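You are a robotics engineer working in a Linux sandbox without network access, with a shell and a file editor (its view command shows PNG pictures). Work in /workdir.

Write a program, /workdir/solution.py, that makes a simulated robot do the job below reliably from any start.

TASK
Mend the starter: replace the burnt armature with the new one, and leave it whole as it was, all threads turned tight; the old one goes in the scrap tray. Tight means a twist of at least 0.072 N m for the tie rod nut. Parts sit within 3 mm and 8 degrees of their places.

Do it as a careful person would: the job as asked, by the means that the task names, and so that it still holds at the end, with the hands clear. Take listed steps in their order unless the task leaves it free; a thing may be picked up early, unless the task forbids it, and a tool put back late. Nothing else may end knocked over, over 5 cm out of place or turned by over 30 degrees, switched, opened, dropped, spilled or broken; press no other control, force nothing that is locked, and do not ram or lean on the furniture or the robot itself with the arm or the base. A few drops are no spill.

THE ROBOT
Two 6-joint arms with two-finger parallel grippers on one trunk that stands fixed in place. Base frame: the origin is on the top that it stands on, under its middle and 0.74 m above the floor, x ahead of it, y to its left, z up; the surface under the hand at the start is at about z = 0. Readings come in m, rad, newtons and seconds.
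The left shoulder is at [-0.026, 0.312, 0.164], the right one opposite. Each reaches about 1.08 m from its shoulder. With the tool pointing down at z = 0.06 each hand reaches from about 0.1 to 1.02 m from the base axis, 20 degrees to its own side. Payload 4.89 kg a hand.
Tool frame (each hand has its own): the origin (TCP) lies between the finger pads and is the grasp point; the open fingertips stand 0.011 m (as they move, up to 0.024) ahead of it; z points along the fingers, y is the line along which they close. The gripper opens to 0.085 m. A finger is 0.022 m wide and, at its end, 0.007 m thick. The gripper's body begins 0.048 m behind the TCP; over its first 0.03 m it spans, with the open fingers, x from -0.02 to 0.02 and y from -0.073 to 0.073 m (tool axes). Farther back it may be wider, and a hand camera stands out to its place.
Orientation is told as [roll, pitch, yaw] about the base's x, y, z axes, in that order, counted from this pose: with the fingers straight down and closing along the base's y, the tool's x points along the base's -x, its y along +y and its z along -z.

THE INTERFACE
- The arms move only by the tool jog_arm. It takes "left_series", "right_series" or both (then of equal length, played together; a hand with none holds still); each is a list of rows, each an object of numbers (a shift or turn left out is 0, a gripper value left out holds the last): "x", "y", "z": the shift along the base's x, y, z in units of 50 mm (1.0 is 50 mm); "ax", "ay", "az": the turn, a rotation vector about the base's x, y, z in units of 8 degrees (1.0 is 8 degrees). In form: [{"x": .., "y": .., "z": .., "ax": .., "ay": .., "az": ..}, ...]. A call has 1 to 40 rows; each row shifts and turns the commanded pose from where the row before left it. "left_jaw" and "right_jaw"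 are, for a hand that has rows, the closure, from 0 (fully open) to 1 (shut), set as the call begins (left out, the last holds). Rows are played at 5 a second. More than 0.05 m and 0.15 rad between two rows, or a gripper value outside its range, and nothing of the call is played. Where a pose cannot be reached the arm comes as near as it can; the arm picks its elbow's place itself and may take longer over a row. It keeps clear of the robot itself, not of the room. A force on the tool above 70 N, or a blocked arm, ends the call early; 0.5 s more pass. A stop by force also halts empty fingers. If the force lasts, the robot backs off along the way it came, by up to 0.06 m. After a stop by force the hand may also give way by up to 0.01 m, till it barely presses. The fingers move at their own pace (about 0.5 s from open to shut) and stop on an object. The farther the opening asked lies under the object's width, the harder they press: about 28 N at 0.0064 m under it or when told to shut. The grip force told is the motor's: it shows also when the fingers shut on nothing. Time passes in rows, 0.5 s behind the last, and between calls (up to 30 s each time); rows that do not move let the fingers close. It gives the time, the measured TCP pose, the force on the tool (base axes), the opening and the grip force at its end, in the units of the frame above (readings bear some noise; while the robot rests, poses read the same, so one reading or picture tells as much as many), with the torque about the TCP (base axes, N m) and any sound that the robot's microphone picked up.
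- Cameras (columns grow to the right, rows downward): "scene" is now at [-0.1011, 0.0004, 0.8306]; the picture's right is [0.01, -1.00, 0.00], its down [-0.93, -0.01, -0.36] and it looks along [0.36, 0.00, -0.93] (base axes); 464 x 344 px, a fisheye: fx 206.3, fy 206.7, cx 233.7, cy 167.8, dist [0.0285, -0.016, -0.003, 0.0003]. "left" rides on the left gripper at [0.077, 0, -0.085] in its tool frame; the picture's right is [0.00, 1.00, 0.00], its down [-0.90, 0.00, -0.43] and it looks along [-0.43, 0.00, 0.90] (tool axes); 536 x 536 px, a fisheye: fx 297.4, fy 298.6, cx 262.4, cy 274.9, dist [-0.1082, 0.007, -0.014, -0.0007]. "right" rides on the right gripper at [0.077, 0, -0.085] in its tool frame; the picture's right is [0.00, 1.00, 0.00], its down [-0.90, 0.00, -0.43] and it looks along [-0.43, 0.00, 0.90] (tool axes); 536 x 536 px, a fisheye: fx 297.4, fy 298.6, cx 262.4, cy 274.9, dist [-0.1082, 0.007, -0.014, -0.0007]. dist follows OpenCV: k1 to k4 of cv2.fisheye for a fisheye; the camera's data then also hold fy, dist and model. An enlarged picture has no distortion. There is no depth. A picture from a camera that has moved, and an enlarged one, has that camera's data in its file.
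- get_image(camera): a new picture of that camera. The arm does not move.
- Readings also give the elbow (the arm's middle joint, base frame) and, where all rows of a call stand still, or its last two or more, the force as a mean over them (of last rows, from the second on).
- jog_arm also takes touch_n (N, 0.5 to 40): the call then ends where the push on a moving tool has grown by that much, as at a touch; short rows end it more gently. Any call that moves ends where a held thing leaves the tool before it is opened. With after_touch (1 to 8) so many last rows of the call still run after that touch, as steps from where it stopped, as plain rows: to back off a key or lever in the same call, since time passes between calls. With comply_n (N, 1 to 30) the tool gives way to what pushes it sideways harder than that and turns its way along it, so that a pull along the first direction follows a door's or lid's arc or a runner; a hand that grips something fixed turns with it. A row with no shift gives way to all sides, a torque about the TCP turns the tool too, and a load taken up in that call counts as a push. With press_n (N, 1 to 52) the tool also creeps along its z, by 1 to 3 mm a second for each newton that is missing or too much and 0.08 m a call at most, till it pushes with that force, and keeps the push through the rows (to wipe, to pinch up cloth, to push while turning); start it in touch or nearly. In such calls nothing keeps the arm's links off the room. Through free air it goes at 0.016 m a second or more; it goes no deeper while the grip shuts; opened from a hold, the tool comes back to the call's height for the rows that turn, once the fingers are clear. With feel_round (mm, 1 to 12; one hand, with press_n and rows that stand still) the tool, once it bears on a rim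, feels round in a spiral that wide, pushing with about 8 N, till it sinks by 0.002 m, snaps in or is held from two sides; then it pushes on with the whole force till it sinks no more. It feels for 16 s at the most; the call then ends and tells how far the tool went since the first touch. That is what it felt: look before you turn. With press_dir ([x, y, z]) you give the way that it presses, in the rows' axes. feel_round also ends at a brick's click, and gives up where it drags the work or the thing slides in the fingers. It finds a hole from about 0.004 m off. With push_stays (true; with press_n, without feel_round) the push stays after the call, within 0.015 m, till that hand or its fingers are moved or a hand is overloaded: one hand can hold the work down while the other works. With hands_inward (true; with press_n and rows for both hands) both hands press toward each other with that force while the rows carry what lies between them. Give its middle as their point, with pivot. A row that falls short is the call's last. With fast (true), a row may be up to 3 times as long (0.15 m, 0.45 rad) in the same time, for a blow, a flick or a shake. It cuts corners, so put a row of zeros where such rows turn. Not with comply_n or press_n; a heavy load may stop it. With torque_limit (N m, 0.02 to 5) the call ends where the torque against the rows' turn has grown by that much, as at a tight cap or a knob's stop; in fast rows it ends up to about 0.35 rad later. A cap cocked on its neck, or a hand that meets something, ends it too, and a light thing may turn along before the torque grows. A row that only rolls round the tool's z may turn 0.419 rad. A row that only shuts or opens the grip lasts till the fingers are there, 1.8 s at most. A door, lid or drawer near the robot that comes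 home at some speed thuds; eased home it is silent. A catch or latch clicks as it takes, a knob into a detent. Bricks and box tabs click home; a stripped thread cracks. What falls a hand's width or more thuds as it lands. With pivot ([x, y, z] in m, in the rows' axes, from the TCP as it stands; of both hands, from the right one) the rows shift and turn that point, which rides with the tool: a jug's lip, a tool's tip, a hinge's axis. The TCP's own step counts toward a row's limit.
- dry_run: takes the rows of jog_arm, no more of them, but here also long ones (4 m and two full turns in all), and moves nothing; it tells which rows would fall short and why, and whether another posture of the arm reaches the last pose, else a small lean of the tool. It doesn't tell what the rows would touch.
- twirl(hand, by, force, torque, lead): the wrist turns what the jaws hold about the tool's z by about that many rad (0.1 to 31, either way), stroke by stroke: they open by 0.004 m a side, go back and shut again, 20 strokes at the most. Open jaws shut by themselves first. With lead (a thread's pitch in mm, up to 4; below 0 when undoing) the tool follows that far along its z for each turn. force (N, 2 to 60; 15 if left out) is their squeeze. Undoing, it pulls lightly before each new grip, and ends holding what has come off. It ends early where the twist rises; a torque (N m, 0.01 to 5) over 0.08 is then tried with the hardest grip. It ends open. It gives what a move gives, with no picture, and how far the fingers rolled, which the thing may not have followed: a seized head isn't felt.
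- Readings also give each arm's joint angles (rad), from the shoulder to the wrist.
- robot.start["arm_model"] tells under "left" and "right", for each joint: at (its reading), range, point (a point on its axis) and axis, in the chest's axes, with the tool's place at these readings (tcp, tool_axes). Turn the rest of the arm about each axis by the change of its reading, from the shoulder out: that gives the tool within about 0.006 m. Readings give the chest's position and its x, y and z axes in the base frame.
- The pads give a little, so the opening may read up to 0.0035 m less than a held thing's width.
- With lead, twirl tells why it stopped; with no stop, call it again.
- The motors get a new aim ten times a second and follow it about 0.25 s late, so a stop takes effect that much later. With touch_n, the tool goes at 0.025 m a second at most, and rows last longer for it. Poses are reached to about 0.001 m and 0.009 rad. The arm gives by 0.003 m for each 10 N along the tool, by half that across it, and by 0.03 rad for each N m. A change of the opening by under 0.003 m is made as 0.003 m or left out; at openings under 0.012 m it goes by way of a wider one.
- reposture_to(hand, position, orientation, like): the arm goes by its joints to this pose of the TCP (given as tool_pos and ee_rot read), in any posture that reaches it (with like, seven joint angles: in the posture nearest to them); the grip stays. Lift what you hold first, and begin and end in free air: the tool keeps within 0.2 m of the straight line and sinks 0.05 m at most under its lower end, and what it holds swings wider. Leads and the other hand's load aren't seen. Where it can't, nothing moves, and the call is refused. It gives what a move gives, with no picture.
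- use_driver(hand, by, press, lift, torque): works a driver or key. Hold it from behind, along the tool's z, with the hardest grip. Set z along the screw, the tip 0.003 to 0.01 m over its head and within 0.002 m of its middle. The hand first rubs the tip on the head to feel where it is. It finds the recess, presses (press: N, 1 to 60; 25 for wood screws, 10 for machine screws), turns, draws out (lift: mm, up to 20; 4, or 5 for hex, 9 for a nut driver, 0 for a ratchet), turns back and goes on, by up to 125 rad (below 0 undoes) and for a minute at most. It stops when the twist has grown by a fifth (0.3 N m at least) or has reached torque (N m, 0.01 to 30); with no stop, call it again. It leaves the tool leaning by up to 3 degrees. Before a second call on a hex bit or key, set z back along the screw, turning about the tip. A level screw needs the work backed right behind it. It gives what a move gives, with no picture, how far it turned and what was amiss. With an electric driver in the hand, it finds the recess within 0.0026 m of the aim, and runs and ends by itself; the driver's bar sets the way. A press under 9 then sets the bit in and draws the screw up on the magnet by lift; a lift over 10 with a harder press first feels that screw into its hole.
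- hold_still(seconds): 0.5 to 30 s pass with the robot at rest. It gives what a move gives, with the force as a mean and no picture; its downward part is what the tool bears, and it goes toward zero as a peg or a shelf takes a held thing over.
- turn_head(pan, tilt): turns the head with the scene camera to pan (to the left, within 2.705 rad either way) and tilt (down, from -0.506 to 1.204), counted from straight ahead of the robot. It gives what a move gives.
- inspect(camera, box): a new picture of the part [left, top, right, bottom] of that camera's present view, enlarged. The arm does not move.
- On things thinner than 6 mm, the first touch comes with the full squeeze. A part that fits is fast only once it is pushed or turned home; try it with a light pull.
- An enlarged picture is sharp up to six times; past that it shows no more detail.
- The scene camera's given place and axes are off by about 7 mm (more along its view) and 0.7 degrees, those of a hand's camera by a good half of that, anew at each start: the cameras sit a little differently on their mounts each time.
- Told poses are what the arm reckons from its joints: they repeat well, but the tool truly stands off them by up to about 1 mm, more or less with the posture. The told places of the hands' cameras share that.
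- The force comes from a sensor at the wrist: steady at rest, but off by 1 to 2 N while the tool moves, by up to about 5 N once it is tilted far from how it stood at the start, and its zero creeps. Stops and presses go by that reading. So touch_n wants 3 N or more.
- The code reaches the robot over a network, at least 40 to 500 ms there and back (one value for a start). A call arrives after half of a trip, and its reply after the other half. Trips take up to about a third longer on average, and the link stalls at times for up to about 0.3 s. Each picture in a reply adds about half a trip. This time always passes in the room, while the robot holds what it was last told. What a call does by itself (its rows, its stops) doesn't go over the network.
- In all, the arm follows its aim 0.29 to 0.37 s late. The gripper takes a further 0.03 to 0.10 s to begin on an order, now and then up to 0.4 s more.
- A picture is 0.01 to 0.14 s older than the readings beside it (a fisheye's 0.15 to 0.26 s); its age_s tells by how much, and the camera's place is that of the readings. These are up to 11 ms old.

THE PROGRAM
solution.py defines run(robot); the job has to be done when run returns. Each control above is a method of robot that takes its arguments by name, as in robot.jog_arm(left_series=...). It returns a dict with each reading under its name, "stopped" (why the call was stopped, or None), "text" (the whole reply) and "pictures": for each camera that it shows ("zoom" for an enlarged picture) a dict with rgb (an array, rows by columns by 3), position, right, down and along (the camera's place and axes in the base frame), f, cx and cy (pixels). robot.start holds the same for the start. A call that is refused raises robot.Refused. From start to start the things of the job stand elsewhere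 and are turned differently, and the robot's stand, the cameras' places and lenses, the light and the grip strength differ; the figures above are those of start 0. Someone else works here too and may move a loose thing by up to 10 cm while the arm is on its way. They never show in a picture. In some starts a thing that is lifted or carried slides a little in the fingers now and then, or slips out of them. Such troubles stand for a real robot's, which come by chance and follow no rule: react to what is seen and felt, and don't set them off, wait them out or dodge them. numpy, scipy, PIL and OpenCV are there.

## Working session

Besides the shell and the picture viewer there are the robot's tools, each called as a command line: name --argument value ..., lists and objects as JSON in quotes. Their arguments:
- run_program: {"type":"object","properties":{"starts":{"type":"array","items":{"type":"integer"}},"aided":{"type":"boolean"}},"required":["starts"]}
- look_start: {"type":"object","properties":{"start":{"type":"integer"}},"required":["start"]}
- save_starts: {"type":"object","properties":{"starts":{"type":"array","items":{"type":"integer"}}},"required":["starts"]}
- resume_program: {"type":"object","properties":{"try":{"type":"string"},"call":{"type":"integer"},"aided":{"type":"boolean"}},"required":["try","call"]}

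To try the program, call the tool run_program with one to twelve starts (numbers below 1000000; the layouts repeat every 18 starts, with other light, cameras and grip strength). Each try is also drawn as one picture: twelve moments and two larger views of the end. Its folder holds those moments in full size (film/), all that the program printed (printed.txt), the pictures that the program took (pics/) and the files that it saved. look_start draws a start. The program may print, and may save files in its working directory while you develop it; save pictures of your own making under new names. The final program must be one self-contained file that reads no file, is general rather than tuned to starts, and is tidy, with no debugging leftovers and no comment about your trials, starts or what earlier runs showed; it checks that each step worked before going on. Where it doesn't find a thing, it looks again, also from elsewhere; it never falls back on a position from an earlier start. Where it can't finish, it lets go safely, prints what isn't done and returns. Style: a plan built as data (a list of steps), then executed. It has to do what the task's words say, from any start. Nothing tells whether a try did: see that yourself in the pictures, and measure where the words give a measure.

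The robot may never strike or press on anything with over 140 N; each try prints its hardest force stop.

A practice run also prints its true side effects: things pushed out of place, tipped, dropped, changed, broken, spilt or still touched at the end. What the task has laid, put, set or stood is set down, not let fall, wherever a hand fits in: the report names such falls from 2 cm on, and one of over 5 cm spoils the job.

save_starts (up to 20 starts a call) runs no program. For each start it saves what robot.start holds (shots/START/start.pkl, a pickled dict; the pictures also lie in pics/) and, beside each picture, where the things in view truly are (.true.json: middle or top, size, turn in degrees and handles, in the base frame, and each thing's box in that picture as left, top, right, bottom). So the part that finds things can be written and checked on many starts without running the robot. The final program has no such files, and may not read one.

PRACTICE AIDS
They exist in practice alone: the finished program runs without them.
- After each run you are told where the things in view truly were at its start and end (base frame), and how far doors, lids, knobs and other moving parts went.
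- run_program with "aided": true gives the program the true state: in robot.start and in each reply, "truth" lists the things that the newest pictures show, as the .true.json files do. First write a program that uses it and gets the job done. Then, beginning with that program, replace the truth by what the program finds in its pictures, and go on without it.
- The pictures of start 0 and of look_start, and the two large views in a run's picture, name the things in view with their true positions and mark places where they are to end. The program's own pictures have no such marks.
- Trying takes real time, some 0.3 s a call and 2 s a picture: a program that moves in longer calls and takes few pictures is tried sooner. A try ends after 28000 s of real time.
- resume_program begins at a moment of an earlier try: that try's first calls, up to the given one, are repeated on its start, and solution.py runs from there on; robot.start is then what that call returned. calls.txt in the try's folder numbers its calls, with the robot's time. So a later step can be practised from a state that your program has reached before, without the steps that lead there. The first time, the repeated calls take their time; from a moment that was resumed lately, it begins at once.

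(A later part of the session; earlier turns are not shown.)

```bash
cd /workdir; cat src/d_arm.py src/e_job.py
```

```text
# ---------------------------------------------------------------- the arms

STRETCH = 0.811     # the farthest that the wrist is taken from the shoulder
# Balls (x, y, z, radius) round the fingers, the gripper's body and the camera, in the hand's frame.
HAND_BALLS = np.array([(0, y * side, z, radius) for side in (1, -1)
                       for y, z, radius in ((0.03, -0.005, 0.015), (0.052, 0.03, 0.021), (0.052, 0.065, 0.021))]
                      + [(0, 0, 0.11, 0.042), (0, 0, 0.17, 0.042), (-0.075, 0, 0.1, 0.028)])


class Arm:
    """One arm with its gripper and its camera."""

    def __init__(self, robot, side, way_to_rest):
        self.robot, self.side, self.way_to_rest = robot, side, way_to_rest
        self.sign = 1 if side == 'right' else -1
        self.shoulder = np.array([0.06, -0.42 * self.sign, 0.164])
        self.reading = robot.start
        self.whole_view = View(robot.start['pictures'][side])
        self.lens = inv(self.pose) @ self.whole_view.told
        self.mount = None
        self.pedestal = np.array([(*self.shoulder[:2], z, radius) for z, radius in ((0.04, 0.085), (0.11, 0.07))])
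        self.resting_links = np.vstack([*self.links(way_to_rest[-1])[:, ::2], self.pedestal])

    def do(self, control, **arguments):
        """Call a control of the robot; why it stopped early, if it did."""
        self.reading = getattr(self.robot, control)(**arguments)
        return self.reading['stopped']

    def read(self, name):
        return self.reading[f'{self.side}_{name}']

    @property
    def pose(self):
        return frame(self.read('tool_pos'), *self.read('ee_rot')[::-1])

    @property
    def holding(self):
        return self.read('gripper_force') > 5 and self.read('grip_width') > 0.004

    def swing(self, pose):
        """The angle of the arm's plane with the hand at that pose."""
        x, y, _ = apply(pose, 0.242 * UP) - self.shoulder
        return np.arctan2(y, x) - self.sign * np.arcsin(min(1.0, 0.134 / np.hypot(x, y)))

    def wrist_turn(self, pose):
        """How far the wrist's last joint is from the middle of its range, anticlockwise from above."""
        return wrap(yaw_of(pose) - self.swing(pose))

    def links(self, pose):
        """Balls round the arm's links with the hand at that pose, or None if that is out of reach."""
        wrist, swing = apply(pose, 0.242 * UP), self.swing(pose)
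        out = np.array([np.cos(swing), np.sin(swing), 0])
        across = np.cross(UP, out)
        bend = np.cross(across, pose[:3, 2])
        knuckle = wrist - 0.1 * bend / norm(bend)
        ahead, up = (knuckle - self.shoulder) @ out, knuckle[2] - self.shoulder[2]
        span = np.hypot(ahead, up)
        if not 0.15 < span < STRETCH or norm((wrist - self.shoulder)[:2]) < 0.16:
            return None
        slope = np.arctan2(up, ahead) + np.arccos((0.425 ** 2 + span ** 2 - 0.392 ** 2) / (0.85 * span))
        elbow = self.shoulder + 0.425 * (np.cos(slope) * out + np.sin(slope) * UP)
        inward = self.sign * across
        limbs = [(self.shoulder, self.shoulder + 0.158 * inward, 0.06),
                 (self.shoulder + 0.138 * inward, elbow + 0.138 * inward, 0.05),
                 (elbow, elbow + 0.147 * inward, 0.06), (elbow, knuckle - 0.127 * inward, 0.04),
                 (knuckle - 0.147 * inward, knuckle, 0.042), (knuckle, wrist, 0.045)]
        return np.array([np.c_[np.linspace(a, b, 8), np.full(8, radius)] for a, b, radius in limbs])

    def within_reach(self, pose):
        """That pose, drawn toward the shoulder as far as it takes to reach it."""
        toward = (self.shoulder - pose[:3, 3]) * (1, 1, 0)
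        for distance in np.arange(0, 0.15, 0.005):
            nearer = shift(*toward * distance / norm(toward)) @ pose
            if self.links(nearer) is not None:
                return nearer
        return pose

    def coordinates(self, pose):
        """Place, yaw, pitch and roll, with the yaw unwound as the wrist has to turn."""
        roll, pitch, yaw = Rotation.from_matrix(pose[:3, :3]).as_euler('xyz')
        return np.r_[pose[:3, 3], self.swing(pose) + wrap(yaw - self.swing(pose)), pitch, roll]

    def line(self, start, end, stride, turn=0.13):
        """The poses along the straight way from start to end, without the start."""
        start, end = self.coordinates(start), self.coordinates(end)
        count = int(max(norm(end[:3] - start[:3]) / stride, norm(end[3:] - start[3:]) / turn)) + 1
        return [self.within_reach(frame(values[:3], *values[3:])) for values in np.linspace(start, end, count + 1)[1:]]

    def rows(self, goals, *steps):
        """The rows that lead straight through the goals."""
        poses = [self.pose]
        for goal in goals:
            poses += self.line(poses[-1], goal, *steps)
        rows = []
        for before, after in zip(poses, poses[1:]):
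            turn = Rotation.from_matrix(after[:3, :3] @ before[:3, :3].T).as_rotvec()
            row = np.r_[(after - before)[:3, 3] / 0.05, turn / np.radians(8)]
            rows.append(dict(zip(('x', 'y', 'z', 'ax', 'ay', 'az'), row.tolist())))
        return rows

    def can_go(self, *goals):
        """Whether the robot finds the way through the goals in reach and clear of itself."""
        return 'short' not in self.robot.dry_run(**{f'{self.side}_series': self.rows(goals, 0.1, 0.6)})['text']

    def move(self, *goals, stride=0.04, opening=None, **options):
        """Go straight through the goals; whether a touch or anything else stopped the arm."""
        rows = self.rows(goals, stride)
        if opening is not None:
            options[f'{self.side}_jaw'] = 1 - opening / 0.085
        return any(self.do('jog_arm', **{f'{self.side}_series': rows[first:first + 40]}, **options)
                   for first in range(0, len(rows), 40))

    def go(self, goal, **options):
        """A move that has to arrive."""
        if self.move(goal, **options) or norm((self.pose - goal)[:3, 3]) > 0.006:
            raise Trouble(f'the {self.side} arm did not get through: {self.reading["stopped"] or "out of reach"}')

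    def at_height(self, z):
        """The hand's pose, straight above or below where it is."""
        return shift(z=z - self.pose[2, 3]) @ self.pose

    def line_up(self, goal, point):
        """Go to the goal, and correct until that point of the hand's frame is right at its place."""
        if not np.allclose(self.pose[:3, :3], goal[:3, :3], atol=0.008) or apart(self.pose, goal) > 0.002:
            self.go(goal)
        for slack in np.linspace(0.0004, 0.0008, 5):
            missing = apply(goal, point) - apply(self.pose, point)
            if norm(missing * (1, 1, 0.7)) < slack:
                return
            self.go(shift(*missing - missing.clip(-0.001, 0.001) / 3) @ self.pose)

    def jaws(self, opening):
        self.do('jog_arm', **{f'{self.side}_series': [{}] * 3, f'{self.side}_jaw': max(0.0, 1 - opening / 0.085)})

    def twist(self):
        """The mean torque on the wrist about the vertical."""
        readings = []
        for _ in range(4):
            self.do('hold_still', seconds=0.5)
            readings.append(self.read('moment')[2])
        return np.mean(readings)

    def picture(self, points, margin=0.012):
        """An enlarged picture of the points, with a level margin round them."""
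        self.do('hold_still', seconds=0.5)
        self.whole_view.told = self.pose @ self.lens
        mount = self.whole_view.mount = np.zeros(6) if self.mount is None else self.mount
        cloud = np.vstack([np.add(points, (*margin * way, 0)) for way in around(12)])
        reply = self.robot.inspect(camera=self.side, box=self.whole_view.frame_round(cloud))
        return View(reply['pictures']['zoom'], mount)


# ---------------------------------------------------------------- the work place

CRUISE = ROD_TOP + 0.016    # nothing that the hand carries goes across lower than this
ROOM = 0.02                 # a gap that counts as ample
NO_ROOM = -0.008            # the gap at which the balls round the arm are more than generous
SELF_GAP = 0.018            # what the robot keeps between its own parts
SURE = 0.3                  # the score from which an outline counts as seen
CLEAR = 0.4                 # the score from which a lost part is not looked for any further
YAWS = np.arange(8) * FULL / 8


class Bench:
    """The robot at its bench: what it knows of the things there, and how it gets about and looks."""

    def __init__(self, robot):
        self.robot = robot
        self.arms = [Arm(robot, 'left', [shift(0.35, 0.15, 0.4)]),
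                     Arm(robot, 'right', [shift(0.33, -0.33, 0.65), frame((0.13, -0.12, 0.69), 0.9)])]
        self.arm = self.worker = None               # the arm that is out, and the one that suits the starter
        self.held = self.hold = None                # the part in the jaws, and its pose in the hand's frame
        self.wood = self.wall = self.leaflets = None
        self.pans = cycle((-0.6, -0.9, -0.3))
        parts = [nut('first nut', ROD), nut('second nut', -ROD), end_cover(), brush_plate(),
                 armature('burnt armature'), armature('new armature', colour='copper', place='loose')]
        self.parts = {part.name: part for part in parts}
        self.starter = Thing('starter', self.starter_outline(), 0.06, ROD_TOP, HALF, 'blue')
        self.tray = scrap_tray()

    def other(self, arm):
        return self.arms[arm is self.arms[0]]

    def parts_in(self, *places):
        return [part for part in self.parts.values() if part.place in places]

    def starter_outline(self):
        """The starter as it looks from above with the parts that are on it now."""
        on = {part.name: part for part in self.parts_in('starter')}
        top = on.get('end cover') or on.get('brush plate')
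        return np.vstack([BASE_PLATE, moved(top.outline, top.seat) if top else CASE_RIM,
                          *(moved(ROD_END, shift(x)) for x in (ROD, -ROD))])

    @property
    def hang(self):
        """How far the fingers, or what they hold, reach under the TCP."""
        return self.held.hang if self.held else TIPS

    # -- keeping clear

    def posts(self):
        """Upright cylinders (x, y, radius, height) round what stands on the bench."""
        posts = [(*self.starter.pose[:2, 3], 0.03, 0.132)]
        posts += [(*apply(self.starter.pose, (x, 0, 0))[:2], 0.01, ROD_TOP) for x in (ROD, -ROD)]
        for part in self.parts_in('loose'):
            radius, height = (part.reach, 2 * part.radius) if part.lying else (part.radius + 0.1 * part.height, part.height)
            posts.append((*part.middle[:2], radius, part.level + height))
        return np.array(posts)

    def to_leaflets(self, points):
        """How far each point is from the leaflets, which lean back from their front edges."""
        x, y, z = points.T[..., None]
        before = 0.9 * (self.leaflets[:, 0] + 0.5 * z - x)
        return np.hypot(before.clip(0), y - self.leaflets[:, 1]).min(1, initial=1.0)

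    def gap(self, arm, pose, posts, at):
        """The least gap round the arm, up to ROOM; the hand may come close to the posts `at` its work."""
        links = arm.links(pose)
        if links is None or abs(arm.wrist_turn(pose)) > 2.85:
            return -1.0
        hand, forearm = np.c_[apply(pose, HAND_BALLS[:, :3]), HAND_BALLS[:, 3]], np.vstack(links[3:])
        # The arm stays over the small things that lie about, and over taller ones away from the work.
        for balls, clutter in (hand[-3:], 0.022), (forearm, 0.05):
            away = norm(balls[:, :2] - self.starter.pose[:2, 3], axis=1) + balls[:, 3] > 0.5
            if np.any(balls[:, 2] - balls[:, 3] < np.where(away, 0.2, clutter)):
                return -1.0
        others = (norm(posts[:, :2] - at[:2], axis=1) > posts[:, 2] + 0.012) | (posts[:, 3] > at[2] + 0.05)
        resting = self.other(arm).resting_links
        gaps = [ROOM, between(hand, np.vstack([*links[:2], arm.pedestal, resting])) - SELF_GAP,
                between(forearm, resting) - SELF_GAP]
        for balls, things in ((links.reshape(-1, 4), posts), (hand, posts[others])):
            x, y, z, radius = balls.T[..., None]
            beside = np.hypot(x - things[:, 0], y - things[:, 1]) - things[:, 2]
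            gaps += [np.min(np.hypot(beside.clip(0), (z - things[:, 3]).clip(0)) - radius, initial=ROOM),
                     np.min(y - radius - self.wall), np.min(self.to_leaflets(balls[:, :3]) - balls[:, 3])]
        return min(gaps)

    def above(self, pose, hang=0.0):
        """The pose raised until what hangs from the hand is at cruising height."""
        return self.arm.within_reach(shift(z=max(0.0, CRUISE + max(hang, self.hang) - pose[2, 3])) @ pose)

    def room(self, way, posts, hang=0.0):
        """The least gap round the arm in some poses in a row, and on its way there."""
        arm, at, room = self.arm, apply(way[0], -PAD * UP), ROOM
        for pose in way:
            room = min(room, self.gap(arm, pose, posts, at))
            if room < NO_ROOM:
                return room
        top = self.above(way[0], hang)
        down, across = (top, *arm.line(top, way[0], 0.06, 1.0)), arm.line(self.above(arm.pose), top, 0.1, 1.0)
        return min(room, *(self.gap(arm, pose, posts, at) for pose in down),
                   *(self.gap(arm, pose, posts, at) + ROOM / 2 for pose in across))

    def passable(self, way, hang=0.0):
        """Whether the robot itself agrees to some poses in a row, and to the way there."""
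        stops = way[::-1][::1 + len(way) // 6][::-1]
        return self.arm.can_go(self.above(self.arm.pose), self.above(way[0], hang), way[0], *stops)

    def best(self, ways, what, hang=0.0, enough=np.inf):
        """The first passable way with enough room; else the best by room, then by an upright hand and an easy wrist."""
        posts, rated = self.posts(), []
        for way in ways:
            room = self.room(way, posts, hang)
            if room > enough:
                if self.passable(way, hang):
                    return way
            elif room > NO_ROOM:
                strain = 0.012 * np.mean([lean_of(pose) for pose in way]) + 0.0004 * abs(self.arm.wrist_turn(way[0]))
                rated.append((strain - room, way))
        for _, way in sorted(rated, key=lambda pair: pair[0])[:20]:
            if self.passable(way, hang):
                return way
        raise Cramped(f'the {self.arm.side} arm has no room to {what}')

    def travel(self, goal, opening=None):
        """Up, across at cruising height and down to the goal."""
        for stop, jaws in (self.above(self.arm.pose), None), (self.above(goal), opening), (goal, None):
            if jaws or not np.allclose(stop[:3, 3], self.arm.pose[:3, 3], atol=0.002) \
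                    or not np.allclose(stop, self.arm.pose, atol=0.02):
                self.arm.go(stop, opening=jaws, stride=0.03 if self.held else 0.04)

    def use(self, arm):
        """Send the arm that is out to rest and bring out this one, or none."""
        if self.arm not in (arm, None):
            for stop in self.above(self.arm.pose, 0.12), *self.arm.way_to_rest:
                self.arm.go(stop)
        if arm not in (self.arm, None):
            for stop in arm.way_to_rest[-2::-1]:
                arm.go(stop)
        self.arm = arm
        if arm and arm.mount is None:
            self.calibrate()

    # -- looking

    def overview(self):
        """The bench from the head camera, with both arms out of the way."""
        arm = self.arm
        self.use(None)
        self.robot.turn_head(pan=next(self.pans), tilt=1.1)
        whole = View(self.robot.get_image(camera='scene')['pictures']['scene'])
        area = np.array(list(product((0.05, 0.6), (-0.72, 0.1), [0])))
        view = View(self.robot.inspect(camera='scene', box=whole.frame_round(area))['pictures']['zoom'])
        self.use(arm)
        return view

    def look(self, points, margin, level=0.0, yaws=YAWS):
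        """A picture of the points, with the camera as straight over them as the arm allows."""
        level, middle = max(level, CRUISE + self.hang + 0.005), (np.min(points, 0) + np.max(points, 0)) / 2
        ways = [[frame(middle[:2], yaw, lean) @ shift(0.08, 0, level / np.cos(lean) + 0.08 * np.tan(lean))]
                for yaw, lean in product(yaws, LEANS)]
        self.travel(self.best(ways, 'look there')[0])
        return self.arm.picture(points, margin)

    def spot(self, view, thing, within=np.inf):
        """Place a thing roughly by its colour, within that distance of where it was; whether it shows."""
        near = norm(GROUND - thing.middle[:2], axis=-1) < within
        middle = view.patch(thing.colour, {'blue': 0.01, 'red': 0.025, 'copper': 0.055}[thing.colour], near)
        if middle is not None:
            thing.pose, thing.lost = frame(middle, yaw_of(thing.pose)), True
        return middle is not None

    def stances(self, thing, place, step, tilt=0.0):
        """All the ways in which the thing may rest at that place and pitch."""
        if tilt == QUARTER:
            yaws = np.arange(0, FULL, 3 * step / thing.height)
        elif thing.period:
            count = 2 + int(thing.period * thing.radius / step / 1.5)
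            yaws = yaw_of(thing.pose) + np.linspace(-0.5, 0.5, count) * thing.period
        else:
            yaws = [yaw_of(self.arm.pose)]
        return [thing.resting(place, yaw, tilt) for yaw in yaws]

    def vacant(self, places, thing, decoys):
        """Which of the places are not known to be taken by something that the thing could be mistaken for."""
        taken = [(decoy, 0.006) for decoy in decoys]
        for other in self.parts.values():
            if other is not thing and thing.tilts and (other.threaded or other.place != 'starter'):
                middle = apply(self.starter.pose, other.seat[:3, 3]) if other.place == 'starter' else other.middle
                taken.append((middle, min(thing.reach, other.reach)))
        return np.all([self.to_leaflets(np.c_[places, np.zeros(len(places))]) > 0.01,
                       *(norm(places - middle[:2], axis=1) > radius for middle, radius in taken)], 0)

    def match(self, view, thing, pose, radius, lifts=(0.0,), turn=0.06):
        """The pose near the given one at which the thing's outline fits the picture, and its score."""
        if not thing.period and lean_of(pose) < 1:
            turns = [yaw_of(self.arm.pose) - yaw_of(pose)]
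        else:
            turns = spread(turn, 0.001 / thing.radius if thing.period else 0.02)
        middle = shift(*apply(pose, UP * thing.height / 2))
        poses = [middle @ frame(UP * lift, yaw) @ inv(middle) @ pose for yaw, lift in product(turns, lifts)]
        return search(view, thing.outline, poses, radius, 0.0007)

    def identify(self, view, thing, sites, step, decoys=()):
        """The thing's likeliest pose, any way up, round any of the sites (place, radius); and its score."""
        found = []
        for (place, radius), tilt in product(sites, (0.0, *thing.tilts)):
            pose, score = search(view, thing.outline, self.stances(thing, place, step, tilt), radius, step,
                                 lambda slides: self.vacant(place[:2] + slides, thing, decoys))
            if score > SURE:
                found.append(self.match(view, thing, pose, step, spread(0.003 * bool(thing.tilts), 0.003)))
        return max(found, default=(thing.pose, 0.0),
                   key=lambda each: (each[1] - 0.8 * SURE) * np.sqrt(view.edges(thing.outline, each[0])[0].sum()))

    def hunt(self, thing, attempt, decoys):
        """A wide look for a thing round where it was; later attempts look from elsewhere. Whether it shows."""
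        perches = thing.perches if norm(thing.middle[:2] - self.starter.pose[:2, 3]) < 0.06 else ()
        centre = thing.middle[:2] + 0.14 * around(4)[attempt % 4] * (attempt > 3)
        try:
            view = self.look([(*centre, 0)], 0.13, level=0.27)
        except Cramped:
            if attempt <= 3:
                raise
            return False
        places = [centre] if attempt == 1 else [centre, *(centre + 0.115 * around(6))]
        if thing.colour and attempt != 2 and self.spot(view, thing, 0.2 if attempt <= 3 else np.inf):
            places = [thing.middle[:2]]
        sites = [(np.r_[place, 0], 0.07) for place in places] + [(apply(self.starter.pose, UP * z), 0.05) for z in perches]
        thing.pose, score = self.identify(view, thing, sites, np.clip(thing.reach / 20, 0.001, 0.003), decoys)
        return score > SURE

    def examine(self, thing, yaws):
        """A close look at where the thing is thought to be: the score, the pose and the picture."""
        if thing.lost and thing.tilts:
            view = self.look([thing.middle], thing.reach + 0.012, yaws=yaws)
            sites = [(np.r_[thing.middle[:2], thing.level + lift], 0.008) for lift in (0.003, 0.01)]
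            pose, score = self.identify(view, thing, sites, 0.001)
        else:
            view = self.look(thing.points, 0.016, yaws=yaws)
            pose, score = self.match(view, thing, thing.pose, 0.008, turn=min(0.05 + 0.004 / thing.radius, 0.55))
        level = (0, 0.002, 0.002, 0.05, 0, 0) if replace(thing, pose=pose).lying else (0.002, 0.002, 0, 0, 0, 0.05)
        return score, refine([view], thing.outline, pose, level), view

    def find(self, thing):
        """See from above exactly where a thing is, and which way up; the picture."""
        self.starter.outline = self.starter_outline()
        last, decoys, sightings = thing.pose, [], [(0.0, None, None)]
        for attempt in range(int(thing.lost), 8):
            if attempt == 3 and thing.colour and not self.held and self.spot(self.overview(), thing):
                last = thing.pose
            if not attempt or self.hunt(thing, attempt, decoys):
                sightings.append(self.examine(thing, yaw_of(thing.pose) + (YAWS[::4] if thing is self.starter else YAWS)))
                if sightings[-1][0] > (CLEAR if thing.tilts else SURE):
                    break
                decoys += [thing.middle] * bool(attempt)
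            thing.pose, thing.lost = last, True
        score, pose, view = max(sightings, key=lambda each: each[0])
        if score < SURE:
            raise Trouble(f'the {thing.name} is not to be seen')
        thing.pose, thing.lost = pose, False
        return view

    def calibrate(self):
        """Learn how the working hand's camera sits, by looking at the starter from all round."""
        arm, starter = self.arm, self.starter
        starter.outline = self.starter_outline()
        view = self.look(starter.points, 0.06, level=0.27)
        stances = [pose for z in spread(0.01, 0.01) for pose in self.stances(starter, (*starter.middle[:2], z), 0.003)]
        rough, score = search(view, starter.outline, stances, 0.04, 0.003)
        if score < SURE:
            raise Trouble('the starter is not to be seen')
        starter.pose = frame(rough[:2, 3], yaw_of(rough))
        stands = []
        for turn, offsets in zip((0, 0, 1, 2, 2, 3), ([0.08], [0], [0.08, 0.04, 0], [0], [0.08, 0.04], [0.08, 0.04, 0])):
            poses = [starter.pose @ frame(yaw=turn * QUARTER) @ shift(x, 0, 0.19) for x in offsets]
            stands += [pose for pose in poses if self.room([pose], self.posts()) > 0.005 and self.passable([pose])][:1]
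        views, rows, tops = [], [], []
        for stand in sorted(stands, key=arm.wrist_turn):
            self.travel(stand, opening=0.085)
            view = arm.picture(starter.points, 0.025)
            pose, _ = search(view, starter.outline, [shift(z=z) @ starter.pose for z in spread(0.02, 0.004)], 0.024, 0.002)
            pose, score = self.match(view, starter, pose, 0.003, spread(0.004, 0.001))
            if score > SURE:
                pose = refine([view], starter.outline, pose, (0.002,) * 3 + (0.01, 0.01, 0.03))
                views.append(view)
                rows.append(np.c_[np.eye(3)[:, :2], -view.told[:3, :3]])
                tops.append(apply(pose, 0.13 * UP) - 0.13 * UP)
        if len(views) < 3:
            raise Trouble('the starter does not show clearly enough to set up the camera')
        solution = np.linalg.lstsq(np.vstack(rows), np.concatenate(tops), rcond=None)[0]
        views[0].mount = np.r_[solution[2:], 0, 0, 0]
        pose = refine(views, starter.outline, frame(solution[:2], yaw_of(starter.pose)),
                      (0.005, 0.005, 0, 0.001, 0.001, 0.05), (0.004,) * 3 + (0.01,) * 3, (8, 6, 4, 3, 2, 1.5, 1.5))
        arm.mount, starter.pose, starter.lost = views[0].mount, frame(pose[:2, 3], yaw_of(pose)), False
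```

```bash
cd /workdir; cat src/f_steps.py src/g_plan.py
```

```text
# ---------------------------------------------------------------- handling the parts

HOVER = 0.035       # how far over a grip the hand stops for a last look
TRAY_FLOOR = 0.004


class Hands(Bench):
    """Taking, carrying and putting down."""

    def choose(self, part, ways):
        """The best of the ways to take the part, at a yaw that has not failed if there is one."""
        fresh = [way for way in ways if all(abs(wrap(yaw_of(way[0]) - snag, HALF)) > 0.3 for snag in part.snags)]
        with suppress(Cramped):
            return self.best(fresh, '', part.hang)
        return self.best(ways, f'take the {part.name}', part.hang)

    def sight(self, part, ways=Part.grips):
        """Bring the open jaws over a part and see exactly how it sits."""
        seated = part.place == 'starter'
        views = [self.find(self.starter if seated else part)]
        if seated:
            part.pose = self.starter.pose @ part.seat
        self.travel(shift(z=HOVER) @ self.choose(part, ways(part))[0], part.span + part.play)
        if seated and not part.threaded:
            return
        views.append(self.arm.picture(part.points, 0.016))
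        radius, lifts = (0.0, np.arange(-0.001, 0.015, 0.0007)) if seated else (0.002, spread(0.014, 0.001))
        turn = part.period / 2 if part.threaded and not part.lying else 0.06
        pose, score = self.match(views[1], part, part.pose, radius, lifts, turn)
        if score < SURE:
            part.place, part.lost = 'loose', True
            raise Trouble(f'the {part.name} is no longer there')
        if seated:
            part.pose = refine(views[1:], part.outline, pose, (0, 0, 0.001, 0, 0, 0.1))
            return
        turns = (0.05, 0, 0) if part.lying else (0, 0, 0.05 * bool(part.period))
        part.pose = refine(views, part.outline, pose, (0.002,) * 3 + turns)
        if part.level < 0.004:
            part.pose = shift(z=-part.level) @ part.pose

    def straddle(self, part, ways=Part.grips):
        """Lower the open jaws round the part that was just sighted; the way that they go on."""
        arm, way = self.arm, self.choose(part, ways(part))
        grip, hover = way[0], shift(z=HOVER) @ way[0]
        if not np.allclose(hover, arm.pose, atol=0.6):
            self.travel(hover)
        arm.line_up(hover, -PAD * UP)
        touched = arm.move(arm.at_height(grip[2, 3]), stride=0.003, touch_n=5)
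        short = (arm.pose - grip)[2, 3]
        if short > (0.014 if part.tilt else 0.004):
            part.snags += (yaw_of(grip),)
            raise Trouble(f'the fingers met something on their way to the {part.name}')
        arm.line_up(shift(z=short + 0.0015) @ grip if touched or short > 0.0015 else grip, -PAD * UP)
        return way

    def unscrew(self, nut):
        """Turn a nut until it comes off its rod and stays in the jaws."""
        for _ in range(6):
            self.sight(nut)
            self.straddle(nut)
            self.arm.do('twirl', hand=self.arm.side, by=-31, force=20, torque=1.0, lead=-1.0)
            if self.arm.holding:
                nut.pose[2, 3] = self.arm.pose[2, 3] - PAD - nut.grip
                return
        raise Trouble(f'the {nut.name} does not come off')

    def grasp(self, part, z):
        """Close the jaws on the part between them, note how it sits there, and lift the hand to height z."""
        arm, place = self.arm, part.place
        arm.jaws(0 if part.threaded else part.span - 0.003 - 0.001 * part.weight)
        if not (arm.holding and -0.0035 < arm.read('grip_width') - part.span < 0.1 * part.span):
            part.place, part.lost, part.snags = 'loose', True, (*part.snags, yaw_of(arm.pose))
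            raise Trouble(f'the jaws missed the {part.name}')
        start = arm.pose
        hold = inv(start) @ part.pose
        pitch = frame(pitch=pitch_of(hold))
        yaw = yaw_of(pitch.T @ hold)
        yaw = yaw - part.period * round(wrap(yaw, HALF) / part.period) if part.period >= QUARTER else 0
        self.hold = shift(hold[0, 3], 0, hold[2, 3]) @ pitch @ frame(yaw=yaw)
        self.held, part.place, part.pose, part.snags = part, 'hand', start @ self.hold, ()
        if arm.move(arm.within_reach(arm.at_height(z)), stride=0.004, touch_n=5 + part.weight) and arm.holding:
            arm.move(start, stride=0.002, touch_n=5 + part.weight)
            self.release(place)
            part.lost, part.perches = True, ()
            raise Trouble(f'the {part.name} sticks')
        self.check_grip()

    def take(self, part):
        """Get the part into the jaws, whichever way up it is, and lift it clear."""
        if part.threaded and part.place == 'starter':
            self.unscrew(part)
        else:
            self.sight(part)
            self.straddle(part)
        self.grasp(part, max(CRUISE + part.hang, self.arm.pose[2, 3] + 0.01))

    def check_grip(self):
        if not self.arm.holding:
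            raise Trouble(f'the {self.held.name} has left the jaws')

    def check_hold(self):
        """See whether the held part has slid or turned in the jaws; too little of a nut shows there to tell."""
        arm, part = self.arm, self.held
        if part.threaded:
            return self.check_grip()
        pads, outline = arm.pose @ shift(z=-PAD), moved(part.outline, shift(z=PAD) @ self.hold)
        view = arm.picture(apply(pads, outline[:, :3]), 0.016)
        self.check_grip()
        turn = 0.3 if part.period >= QUARTER else 0.0
        slips = [[shift(x, 0, z) for x, z in product(spread(0.005, 0.001), np.arange(-0.01, 0.0035, 0.001))],
                 [frame(pitch=angle) for angle in spread(0.2, 0.02)], [frame(yaw=angle) for angle in spread(turn, 0.02)]]
        found = pads
        for moves in slips * 2:
            found, _ = search(view, outline, [found @ move for move in moves], 0, 0.001)
        found = refine([view], outline, found, (0.002, 0.001, 0.002, 0, 0.03, turn / 6))
        (shown, before, _), (_, after, _) = (view.edges(outline, pose) for pose in (pads, found))
        moved_by = norm(after - before, axis=1)[shown].max(initial=0) * view.pixel(pads[:3, 3])
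        old, new = (search(view, outline, [pose], 0, 0.001)[1] for pose in (pads, found))
        if moved_by > 0.0015 and new > max(SURE, 1.1 * old):
            self.hold = inv(arm.pose) @ found @ shift(z=PAD) @ self.hold

    def lower(self, goal):
        """Bring the held part straight down till it bears; how far over the goal the hand is then."""
        arm = self.arm
        stopped = arm.move(arm.at_height(goal[2, 3] - 0.014), stride=0.001, touch_n=4 + self.held.weight)
        self.check_grip()
        if not stopped:
            raise Trouble(f'nothing bears the {self.held.name}')
        return (arm.pose - goal)[2, 3]

    def leave(self, place):
        """Note that the held part is out of the jaws, under where it was."""
        part = self.held
        part.pose = self.arm.pose @ self.hold
        part.pose, part.place, self.held = part.resting(part.middle[:2], yaw_of(part.pose), part.tilt), place, None

    def release(self, place):
        """Open the jaws where the part has come to rest, and rise."""
        self.leave(place)
        self.arm.jaws(self.arm.read('grip_width') + 0.014)
        self.arm.go(self.above(self.arm.pose), stride=0.01)

    def descend(self, pose, gap):
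        """Carry the held part to that gap over the pose, feeling for anything in the way."""
        arm, part = self.arm, self.held
        self.travel(self.above(pose @ inv(self.hold)))
        self.check_hold()
        goal = shift(z=gap) @ pose @ inv(self.hold)
        arm.line_up(self.above(goal), self.hold[:3, 3])
        if arm.move(arm.at_height(goal[2, 3]), stride=0.004, touch_n=4 + part.weight):
            self.check_grip()
            raise Trouble(f'the {part.name} met something on its way down')

    def on_site(self, part, site):
        """The part's pose on a site, the same way up as it was; the site's yaw is that of the hand."""
        return site @ part.resting((0, 0), yaw_of(self.hold), part.tilt)

    def put_down(self, site, place):
        pose = self.on_site(self.held, site)
        self.descend(pose, 0.02)
        if self.lower(pose @ inv(self.hold)) > 0.012:
            raise Trouble(f'something is under the {self.held.name}')
        self.release(place)

    def ways_down(self, part, site):
        """The ways to put a part on a site and, if it has fallen, to go on and turn it there."""
        there = replace(part, pose=self.on_site(part, site))
        return [[there.pose @ inv(self.hold), *rest] for rest in (there.turnings() if part.tilt else [[]])]

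    def bare_site(self, part):
        """Where a part can be put: on bare bench between the arms, leaving the wide places free."""
        middle, loose = self.starter.pose[:2, 3] * (0.9, 0.6), self.parts_in('loose')
        turns = YAWS[[0, 1, 7, 2, 6, 3, 5, 4]] if part.tilt else YAWS[[0, 2, 6, 4]]
        for margin in np.linspace(0.015, 0.005, 8):
            need = max(part.reach if part.lying else part.radius, (part.span + part.play) / 2, 0.018) + margin
            room = distance_transform_edt(self.wood) * CELL
            for other in self.starter, *loose:
                room = np.minimum(room, norm(GROUND - other.middle[:2], axis=-1) - max(other.radius, other.height / 2))
            spots, room = (table[::3, ::3][room[::3, ::3] > need] for table in (GROUND, room))
            crowding = sum((0.14 - norm(spots - other.middle[:2], axis=1)).clip(0) for other in loose if other.colour)
            spots = spots[np.argsort(norm(spots - middle, axis=1) + 3 * room + 3 * crowding)[:200]]
            sites = (frame(spot, self.arm.swing(frame(spot)) + turn) for spot, turn in product(spots, turns))
            with suppress(Cramped):
                way = self.best((way for site in sites for way in self.ways_down(part, site)), '', part.hang, 0.7 * ROOM)
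                site = frame(apply(way[0] @ self.hold, UP * part.height / 2)[:2], yaw_of(way[0]))
                view = self.look([site[:3, 3]], 0.1, yaws=yaw_of(site) + YAWS)
                for other in loose:
                    if other.colour:
                        self.spot(view, other, 0.13)
                distance = norm(GROUND - site[:2, 3], axis=-1)
                if view.ground('wood')[distance < need - 0.005].mean() > 0.975 and self.room(way, self.posts()) > NO_ROOM:
                    return site
                self.wood &= distance > 0.006
        raise Cramped(f'the {self.arm.side} arm finds no bare spot for the {part.name}')

    def set_aside(self, part):
        """Put a part on bare bench; for one that is on the starter, the site is found before it is taken."""
        if part.place == 'loose':
            self.take(part)
        if part.place == 'starter':
            self.hold = shift(z=-part.hang)
        site = self.bare_site(part)
        if part.place == 'starter':
            self.take(part)
        self.put_down(site, 'loose')

    def turn_over(self, part):
        """Give a fallen part one turn toward upright, where it lies."""
        self.sight(part, Part.turnings)
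        _, lifted, turned, end = self.straddle(part, Part.turnings)
        self.grasp(part, lifted[2, 3])
        self.arm.go(turned, stride=0.01)
        self.lower(end)
        self.release('loose')
        part.lost = True

    def stand_up(self, part):
        """Turn a loose part until it is the right way up, moving it to where there is room for that."""
        for _ in range(6):
            self.find(part)
            if not part.tilt:
                return
            try:
                self.turn_over(part)
            except Cramped:
                self.set_aside(part)
        raise Trouble(f'the {part.name} does not stand up')

    def starter_has_moved(self):
        """Whether the end of the base plate that shows beside the hand is off its known place."""
        pose = self.starter.pose
        near = BASE_PLATE[BASE_PLATE[:, 0] * (pose[:3, 0] @ self.arm.pose[:3, 0]) < 0]
        found, score = search(self.arm.picture(apply(pose, near[:, :3])), near, [pose], 0.008, 0.0007)
        return score < SURE or apart(found, pose) > 0.002

    def insert(self):
        """Put the held part on its seat, feeling round a little where it does not go in at once."""
        arm, part, starter = self.arm, self.held, self.starter
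        ways = [[starter.pose @ part.seat @ frame(yaw=turn) @ inv(self.hold)] for turn in (0, HALF)]
        goal = self.best(ways, f'put the {part.name} on', enough=ROOM / 2 if part.period >= QUARTER else np.inf)[0]
        seat, gap = inv(starter.pose) @ goal @ self.hold, part.entry - part.seat[2, 3]
        self.travel(self.above(goal))
        if self.starter_has_moved():
            self.find(starter)
        self.descend(starter.pose @ seat, gap)
        for offset in ((0, 0), *(0.0009 * around(6)), *(0.0018 * around(8))):
            goal = shift(*offset) @ starter.pose @ seat @ inv(self.hold)
            arm.line_up(shift(z=gap) @ goal, self.hold[:3, 3])
            if self.lower(goal) < part.rise + 0.002:
                return self.release('starter')
            arm.go(arm.at_height(goal[2, 3] + gap), stride=0.004)
            self.check_hold()
        raise Trouble(f'the {part.name} does not go home')

    def lay_in_tray(self):
        """Put the held armature in the tray on its side; if it is upright, lower it about its foot."""
        arm, part = self.arm, self.held
        self.find(self.tray)
        if part.lying:
            sites = [self.tray.pose @ frame(UP * TRAY_FLOOR, turn) for turn in (0, HALF)]
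            way = self.best([[self.on_site(part, site) @ inv(self.hold)] for site in sites], 'reach into the tray')
            return self.put_down(frame(sites[0][:3, 3], yaw_of(way[0])), 'tray')
        slant = np.radians(np.linspace(14, 87, 24))
        heights = np.maximum(part.grip * np.cos(slant) + 0.004 * np.sin(slant),
                             (part.grip - 0.0325) * np.cos(slant) + part.radius * np.sin(slant)) + TRAY_FLOOR + 0.0015
        runs = part.grip * (np.sin(slant.clip(0, np.radians(62))) - np.sin(slant[0])) - 0.012
        ways = [[self.tray.pose @ frame(yaw=heading) @ frame((run, 0, height), facing, lean * np.cos(facing)) @ shift(z=PAD)
                 for run, height, lean in zip(runs, heights, np.radians(np.linspace(*leans, len(slant))))]
                for heading in np.add.outer((0, HALF), spread(0.5, 0.25)).ravel()
                for facing, *leans in product((0, HALF), (30, 42), (0, 12, 24, 36))]
        way = self.best(ways, 'reach into the tray')
        self.travel(shift(z=0.06) @ way[0])
        arm.move(shift(z=0.012) @ way[0], stride=0.004, touch_n=5)
        if not arm.move(shift(z=-0.03) @ way[0], stride=0.001, touch_n=3) or not arm.holding:
            raise Trouble(f'the {part.name} did not meet the floor of the tray')
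        pads = apply(arm.pose, -PAD * UP)[2]
        way = [shift(z=min(0.0, pads - height)) @ pose for pose, height in zip(way, heights)]
        if arm.move(*way, stride=0.003, touch_n=15) and arm.pose[2, 3] > way[-1][2, 3] + 0.008:
            raise Trouble(f'the {part.name} does not lie down')
        self.release('tray')
        part.pose = part.resting(self.tray.pose[:3, 3], yaw_of(part.pose), QUARTER)


# ---------------------------------------------------------------- the job

TIGHT = 0.12        # N m; well over the 0.072 asked for, and less than the jaws can hold


class Job(Hands):
    """The steps. Each starts from whatever state things are in, so it can be tried again."""

    def survey(self):
        """Find the things and the bounds of the bench, and bring out the arm that suits the starter's place."""
        self.use(None)
        for arm in self.arms:
            for stop in arm.way_to_rest:
                arm.go(stop)
        view = self.overview()
        self.starter.pose = frame(yaw=QUARTER)
        if not self.spot(view, self.starter):
            raise Trouble('the starter is not to be seen')
        hidden = [thing for thing in (self.tray, *self.parts_in('loose')) if not self.spot(view, thing)]
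        for thing in hidden:
            thing.pose, thing.lost = self.starter.pose, True
        self.wood = largest(view.ground('wood'))
        self.wall = GROUND[self.wood][:, 1].min()
        pale = view.ground('pale') & np.all(GROUND > (self.starter.pose[0, 3], self.wall + 0.04), -1)
        patches, _ = label(pale)
        pale &= np.bincount(patches.ravel())[patches] > 300
        self.leaflets = np.array([GROUND[column.argmax(), k] for k, column in enumerate(pale.T)
                                  if column.any() and k % 3 == 0]).reshape(-1, 2)
        work = [self.starter.pose @ shift(x, 0, z) for x, z in ((ROD, 0.15), (-ROD, 0.15), (ROD, 0.19), (-ROD, 0.19),
                                                                (0, 0.118), (0, 0.27))]
        self.worker = max(self.arms, key=lambda arm: min(0.015, *(
            max(self.gap(arm, pose @ frame(yaw=turn), self.posts(), pose[:3, 3]) for turn in (0, HALF)) for pose in work)))
        self.use(self.worker)
        for thing in hidden:
            self.find(thing)

    def locate(self, part):
        """Find a loose part; a nut may turn out to be on its rod after all."""
        if part.place == 'loose':
            self.find(part)
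            if part.threaded and apart(part.pose, self.starter.pose @ part.seat) < 0.003:
                part.place = 'starter'

    def remove(self, part):
        """Take a part off the starter and put it on the bench."""
        self.locate(part)
        if part.place == 'starter' or apart(part.pose, self.starter.pose) < self.starter.radius:
            self.set_aside(part)
            self.find(part)

    def scrap(self, part):
        """Lay a part in the scrap tray, and see that it is there."""
        if part.place != 'tray':
            self.find(self.tray)
            self.take(part)
            self.lay_in_tray()
        view = self.find(self.tray)
        inside = np.all(abs((GROUND - self.tray.pose[:2, 3]) @ self.tray.pose[:2, :2]) < (0.064, 0.049), -1)
        if np.sum(inside & ~view.ground('red', TRAY_FLOOR + part.radius)) * CELL ** 2 < 2 * part.radius ** 2:
            part.place, part.lost = 'loose', True
            raise Trouble(f'the {part.name} is not in the tray')

    def fit(self, part):
        """Put a part on its seat in the starter; a flat one has to show there straight."""
        self.locate(part)
        if part.place != 'starter':
            if part.tilt:
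                self.stand_up(part)
            self.find(self.starter)
            self.take(part)
            if part.tilt:
                raise Trouble(f'the {part.name} has fallen over')
            self.insert()
        if part.period >= QUARTER:
            view = self.find(self.starter)
            seat = self.starter.pose @ part.seat
            part.pose, score = self.match(view, part, seat, 0.006, turn=QUARTER / 2)
            if score < SURE or apart(part.pose, seat) > 0.0025 or abs(wrap(yaw_of(part.pose) - yaw_of(seat))) > 0.1:
                part.place = 'loose'
                raise Trouble(f'the {part.name} is off its seat')

    def run_down(self, nut):
        """Screw a nut down its rod until it bears on the cover."""
        self.fit(nut)
        stopped = None
        for _ in range(7):
            self.sight(nut)
            if stopped and nut.pose[2, 3] < nut.seat[2, 3] + 0.002:
                return
            self.straddle(nut)
            stopped = self.arm.do('twirl', hand=self.arm.side, by=31, force=15, torque=0.1, lead=1.0)
        self.take(nut)
        raise Trouble(f'the {nut.name} does not go down its thread')

    def tighten(self, nut):
        """Turn a nut on with the hardest grip until the wrist feels that it is tight."""
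        arm = self.arm
        for _ in range(4):
            self.sight(nut)
            self.straddle(nut)
            slack, twist = arm.twist(), 0.0
            arm.jaws(0)
            start = arm.pose
            for turn in np.arange(0.1, 1.05, 0.1):
                if twist >= TIGHT or not arm.holding:
                    break
                arm.go(start @ frame(yaw=-turn))
                twist = arm.twist() - slack
            arm.jaws(nut.width + nut.play)
            if twist >= TIGHT:
                return
        raise Trouble(f'the {nut.name} does not get tight')

    def withdraw(self):
        """Take the hand clear."""
        self.use(None)

    def recover(self):
        """Get the hand up out of the work and empty: note a part that has left the jaws, or put it down."""
        arm, part = self.arm, self.held
        arm.do('hold_still', seconds=1)
        if part and not arm.holding:
            self.leave('loose')
            part.lost = True
        if not self.held:
            arm.jaws(arm.read('grip_width') + 0.01)
        arm.go(self.above(arm.pose), stride=0.01)
        if self.held:
            self.set_aside(part)

    def carry_out(self, step, parts):
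        """Do one step, trying again after trouble; whether it is done."""
        trouble = None
        for _ in range(8):
            try:
                if not trouble:
                    self.use(self.worker)
                elif self.arm:
                    self.recover()
                    self.use(self.other(self.arm) if isinstance(trouble, Cramped) else self.arm)
                getattr(self, step)(*parts)
                return True
            except (Trouble, self.robot.Refused) as error:
                trouble = error
                print(f'{step}: {error}')
        return False

    def give_up(self):
        """Put down what is held and take the hand clear."""
        for action in self.recover, self.withdraw:
            with suppress(Trouble, self.robot.Refused):
                if self.arm:
                    action()


PLAN = [
    ('survey',),
    ('remove', 'first nut'),
    ('remove', 'second nut'),
    ('remove', 'end cover'),
    ('remove', 'brush plate'),
    ('scrap', 'burnt armature'),
    ('fit', 'new armature'),
    ('fit', 'brush plate'),
    ('fit', 'end cover'),
    ('run_down', 'first nut'),
    ('run_down', 'second nut'),
    ('tighten', 'first nut'),
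    ('tighten', 'second nut'),
    ('withdraw',),
]


def run(robot):
    job = Job(robot)
    for number, (step, *names) in enumerate(PLAN):
        if not job.carry_out(step, [job.parts[name] for name in names]):
            job.give_up()
            print('Not done:', '; '.join(' '.join(rest) for rest in PLAN[number:]))
            return
    print('The starter is mended and the burnt armature is in the scrap tray.')
```

```bash
cd /workdir; cat src/z_debug.py dev/fits.py dev/load.py
```

```text
# ================================================================ DEV ONLY
import pickle as _pk, sys as _sys, time as _time, traceback as _tb
_LOG = open('log.txt', 'w'); _FITS = []; _J = []
def _log(*a): _LOG.write(' '.join(map(str, a)) + '\n'); _LOG.flush()
def _p(p): return '[%.1f %.1f %.1f y%.1f l%.1f]' % (*(1e3 * p[:3, 3]), np.degrees(yaw_of(p)), np.degrees(lean_of(p)))
def _name(o):
    j = _J[0]
    return next((t.name for t in (j.starter, j.tray, *j.parts.values()) if t.outline is o), 'held ' + j.held.name if j.held else '?')
_WATCH = ('starter case', 'scrap tray', 'tie rod nut', 'end cover', 'brush plate', 'new armature', 'burnt armature')
class _Proxy:
    def __init__(s, r): s._r = r; s.start = r.start; s.Refused = r.Refused; s.n = 0; s.seen = {}
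    def __getattr__(s, name):
        def call(**k):
            s.n += 1; o = getattr(s._r, name)(**k); fr = _sys._getframe(1); chain = []
            while fr and len(chain) < 4:
                if fr.f_code.co_name not in ('do', 'move', 'go', 'carry_out', 'run', '_run'): chain.append(fr.f_code.co_name)
                if fr.f_code.co_name == 'carry_out': break
                fr = fr.f_back
            sd = 'right' if 'right_series' in k or k.get('hand') == 'right' or k.get('camera') == 'right' else 'left'
            if name == 'dry_run':
                if 'short' in o['text']: _log('   DRY', chain[-1], o['text'][:130])
                return o
            if name == 'hold_still' and _J[0].arm: sd = _J[0].arm.side
            for p in o.get('pictures', {}).values(): p['n'] = s.n
            ks = {a: (len(b) if a.endswith('series') else round(b, 3) if isinstance(b, float) else b) for a, b in k.items()}
            line = '#%d t%.0f %s %s %s' % (s.n, o.get('time', 0), '<'.join(c for c in chain if c[0] != '<'), name, ','.join(f'{a[-6:]}={b}' for a, b in ks.items()))
            if sd + '_tool_pos' in o and name != 'inspect':
                line += ' %s F%s Mz%s w%s g%s' % (_p(frame(o[sd + '_tool_pos'], *o[sd + '_ee_rot'][::-1])), o[sd + '_force'], o[sd + '_moment'][2], o[sd + '_grip_width'], o[sd + '_gripper_force'])
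            if o.get('stopped'): line += ' STOP ' + str(o['stopped'])[:160]
            ex = [l for l in o['text'].split('\n') if not l.startswith(('time', 'left_', 'right_', 'chest', 'head pan', 'stopped')) and l.strip() and 'joints allow' not in l]
            if ex and name not in ('inspect', 'get_image'): line += ' TEXT ' + ' | '.join(ex)[:220]
            _log(line)
            tr = o.get('truth')
            if tr:
                tr = tr if isinstance(tr, list) else tr['things']
                new = []
                for t in tr:
                    if t['name'] in _WATCH:
                        txt = '%s %s y%s l%s z%s' % (t['name'], t['centre'][:2], t['yaw'], t['tilt'], t['foot_top_z'][0])
                        if txt not in s.seen: s.seen[txt] = 1; new.append(txt)
                if new: _log('   TRUE', '; '.join(new))
            return o
        return call
_search, _refine = search, refine
def search(view, outline, poses, radius, step, allowed=None):
    t = _time.process_time(); pose, score = _search(view, outline, poses, radius, step, allowed)
    if _sys._getframe(1).f_code.co_name == 'check_hold' or (_sys._getframe(1).f_code.co_name == '<listcomp>' and score < .3 and radius < .01): return pose, score
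    _log('   search', _name(outline), 'r%.0f' % (radius * 1e3), _p(pose), 'score %.2f' % score, 'cpu %.1f' % (_time.process_time() - t))
    _FITS.append(dict(kind='search', n=[view.picture.get('n')], name=_name(outline), outline=outline, pose=pose, mount=view.mount, score=score, by=_sys._getframe(1).f_code.co_name))
    return pose, score
def refine(views, outline, pose, *a, **k):
    new = _refine(views, outline, pose, *a, **k); by = _sys._getframe(1).f_code.co_name
    _log('   refine', _name(outline), _p(new), ('slip ' + _p(shift(z=PAD) @ inv(_J[0].arm.pose) @ new)) if by == 'check_hold' else '', np.round(views[0].mount * 1e3, 1) if len(views) > 2 else '')
    _FITS.append(dict(kind='refine', n=[v.picture.get('n') for v in views], name=_name(outline), outline=outline, pose=new, mount=views[0].mount, by=by, hand=_J[0].arm.pose))
    return new
_carry, _init, _run, _print = Job.carry_out, Job.__init__, run, print
def _carry_out(self, step, parts):
    _log('=== STEP', step, [p.name for p in parts]); ok = _carry(self, step, parts)
    _pk.dump([{**f, 'outline': f['outline'].astype(np.float32) if f['kind'] == 'refine' or f['score'] < .35 else None} for f in _FITS], open('fits.pkl', 'wb'))
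    return ok
def _new_init(self, robot): _J[:] = [self]; _init(self, robot)
Job.carry_out, Job.__init__ = _carry_out, _new_init
_check = Job.check_hold
def _check_hold(self):
    old = self.hold; _check(self)
    if old is not self.hold: _log('   HOLD', _p(old), '->', _p(self.hold))
Job.check_hold = _check_hold
def print(*a): _log('!!!', *a); _print(*a)
def run(robot):
    try: _run(_Proxy(robot))
    except Exception: _log(_tb.format_exc()); raise
import sys,pickle; sys.path.insert(0,'/workdir/dev')
from load import *
def fits(run): return pickle.load(open(f'/workdir/runs/{run}/fits.pkl','rb'))
import functools,re
@functools.cache
def picmap(run):
    ns=[int(l.split()[0][1:]) for l in open(f'/workdir/runs/{run}/log.txt') if l.startswith('#') and ' inspect ' in l]
    fs=sorted(glob.glob(f'/workdir/runs/{run}/pics/*_zoom.png'),key=lambda f:int(os.path.basename(f).split('_')[0]))
    return dict(zip(ns,fs))
def viewof(run,f,i=-1): return View(pic(picmap(run)[f['n'][i]]),f['mount'])
def label_im(im,t): cv2.putText(im,t,(4,22),0,.8,(255,255,0),2); return im
if __name__=='__main__':
    name,by=sys.argv[1],sys.argv[2]; ims=[]
    for run in sys.argv[4:]:
        for f in fits(run):
            if f['kind']=='refine' and name in f['name'] and (by=='any' or f['by']==by):
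                v=viewof(run,f); ims.append(label_im(draw(v,[(f['outline'].astype(float),f['pose'])]),f'{run[9:]}#{f["n"][-1]}'))
    n=int(sys.argv[3]); ims=ims[:n]; sheet(ims,4,size=400); print(len(ims),ims[0].shape)
import sys,json,glob,os,numpy as np,cv2
from PIL import Image
_src=''.join(open(f).read() for f in sorted(glob.glob('/workdir/src/[a-y]_*.py')))
exec(compile(_src,'sol','exec'),globals())
def pic(path):
    d=json.load(open(path[:-4]+'.json')); d['rgb']=np.array(Image.open(path).convert('RGB')); return d
def pics(run,pat='*zoom.png'): return sorted(glob.glob(f'/workdir/runs/{run}/pics/{pat}'))
def draw(view,items,scale=1,im=None):
    im=cv2.resize(np.clip(view.rgb,0,255).astype(np.uint8),None,fx=scale,fy=scale,interpolation=cv2.INTER_CUBIC)
    for o,p in items:
        sh,at,n=view.edges(o,p)
        for u,v in at[sh]: cv2.circle(im,(int(round(((u+.5)*scale-.5)*16)),int(round(((v+.5)*scale-.5)*16))),10,(0,255,0),-1,cv2.LINE_AA,4)
    return im
def sheet(ims,cols,out='/tmp/m.png',size=None):
    if size: ims=[cv2.resize(i,(size,size*i.shape[0]//i.shape[1]),interpolation=cv2.INTER_AREA) for i in ims]
    h=max(i.shape[0] for i in ims); w=max(i.shape[1] for i in ims)
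    W=np.zeros((h*((len(ims)+cols-1)//cols),w*cols,3),np.uint8)
    for k,i in enumerate(ims): W[h*(k//cols):h*(k//cols)+i.shape[0],w*(k%cols):w*(k%cols)+i.shape[1]]=i
    Image.fromarray(W).save(out)
SS=[(.355,-.235),(.305,-.285),(.355,-.235),(.305,-.235),(.255,-.385),(.355,-.385),(.355,-.235),(.255,-.235),(.355,-.285),(.305,-.285),(.255,-.385),(.255,-.385),(.255,-.235),(.355,-.235),(.355,-.235),(.255,-.385),(.305,-.435),(.255,-.235)]
np.set_printoptions(precision=2,suppress=True,linewidth=200)
```

```bash
cd /workdir; ls runs | tr '\n' ' '; echo; timeout 500 python3 dev/offline.py close 016_start26 012_start8; grep -n TRUE runs/016_start26/log.txt | head -8 | cut -c1-400
```

```text
002_start0 003_start0 004_start0 005_start0 006_start0 007_start0 008_start0 009_start0 010_start1 010_start12 010_start16 010_start20 010_start21 010_start24 010_start27 010_start28 010_start4 010_start5 010_start7 010_start8 011_start0 011_start1 012_start0 012_start11 012_start16 012_start8 013_start0 014_start0 014_start11 015_start0 016_start10 016_start15 016_start18 016_start22 016_start23 016_start26 016_start29 016_start34 tmp 
start26  fir 0.81 sec 0.58 end 0.00[#216 d454 l0/0] bru 0.00[#254 d454 l0/0] new 0.00[#304 d455 l0/0] new 0.00[#326 d455 l0/0] new 0.00[#354 d455 l0/0] new 0.00[#379 d455 l0/0] new 0.00[#426 d455 l0/0] new 0.00[#492 d455 l0/0] new 0.00[#533 d455 l0/0] bru 0.00[#569 d454 l0/0] end 0.00[#603 d454 l0/0] fir 0.62[#652 d0 l180/0] sec 0.68^7
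start8  fir 0.72 sec 0.70 end 0.77 bru 0.88 new 0.58 new 0.51 bru 0.81 end 0.75 fir 0.73 sec 0.77
3:   TRUE new armature [0.335, -0.145] y87.0 l90 z-0.004; brush plate [0.355, -0.285] y-90.0 l0 z0.093; end cover [0.355, -0.285] y-90.0 l0 z0.105; tie rod nut [0.355, -0.246] y-90.0 l0 z0.128; tie rod nut [0.355, -0.324] y-90.0 l0 z0.128; scrap tray [0.373, -0.483] y-90.0 l0 z0.0; starter case [0.355, -0.285] y-90.0 l0 z0.0
67:   TRUE brush plate [0.355, -0.284] y-90.0 l0 z0.093; end cover [0.355, -0.284] y-90.0 l0 z0.105; tie rod nut [0.355, -0.245] y160.0 l0 z0.131; tie rod nut [0.356, -0.323] y-90.0 l0 z0.128; starter case [0.355, -0.284] y-90.0 l0 z0.0
84:   TRUE brush plate [0.355, -0.284] y-89.0 l0 z0.093; end cover [0.355, -0.284] y-89.0 l0 z0.105; tie rod nut [0.355, -0.245] y36.0 l0 z0.133; tie rod nut [0.356, -0.323] y-89.0 l0 z0.128; starter case [0.355, -0.284] y-89.0 l0 z0.0
106:   TRUE tie rod nut [0.355, -0.245] y-82.0 l0 z0.138
109:   TRUE tie rod nut [0.355, -0.245] y-82.0 l0 z0.158
115:   TRUE tie rod nut [0.419, -0.075] y-82.0 l0 z0.161
117:   TRUE tie rod nut [0.419, -0.076] y-81.0 l0 z0.161
120:   TRUE tie rod nut [0.432, -0.156] y-81.0 l1 z0.156
```

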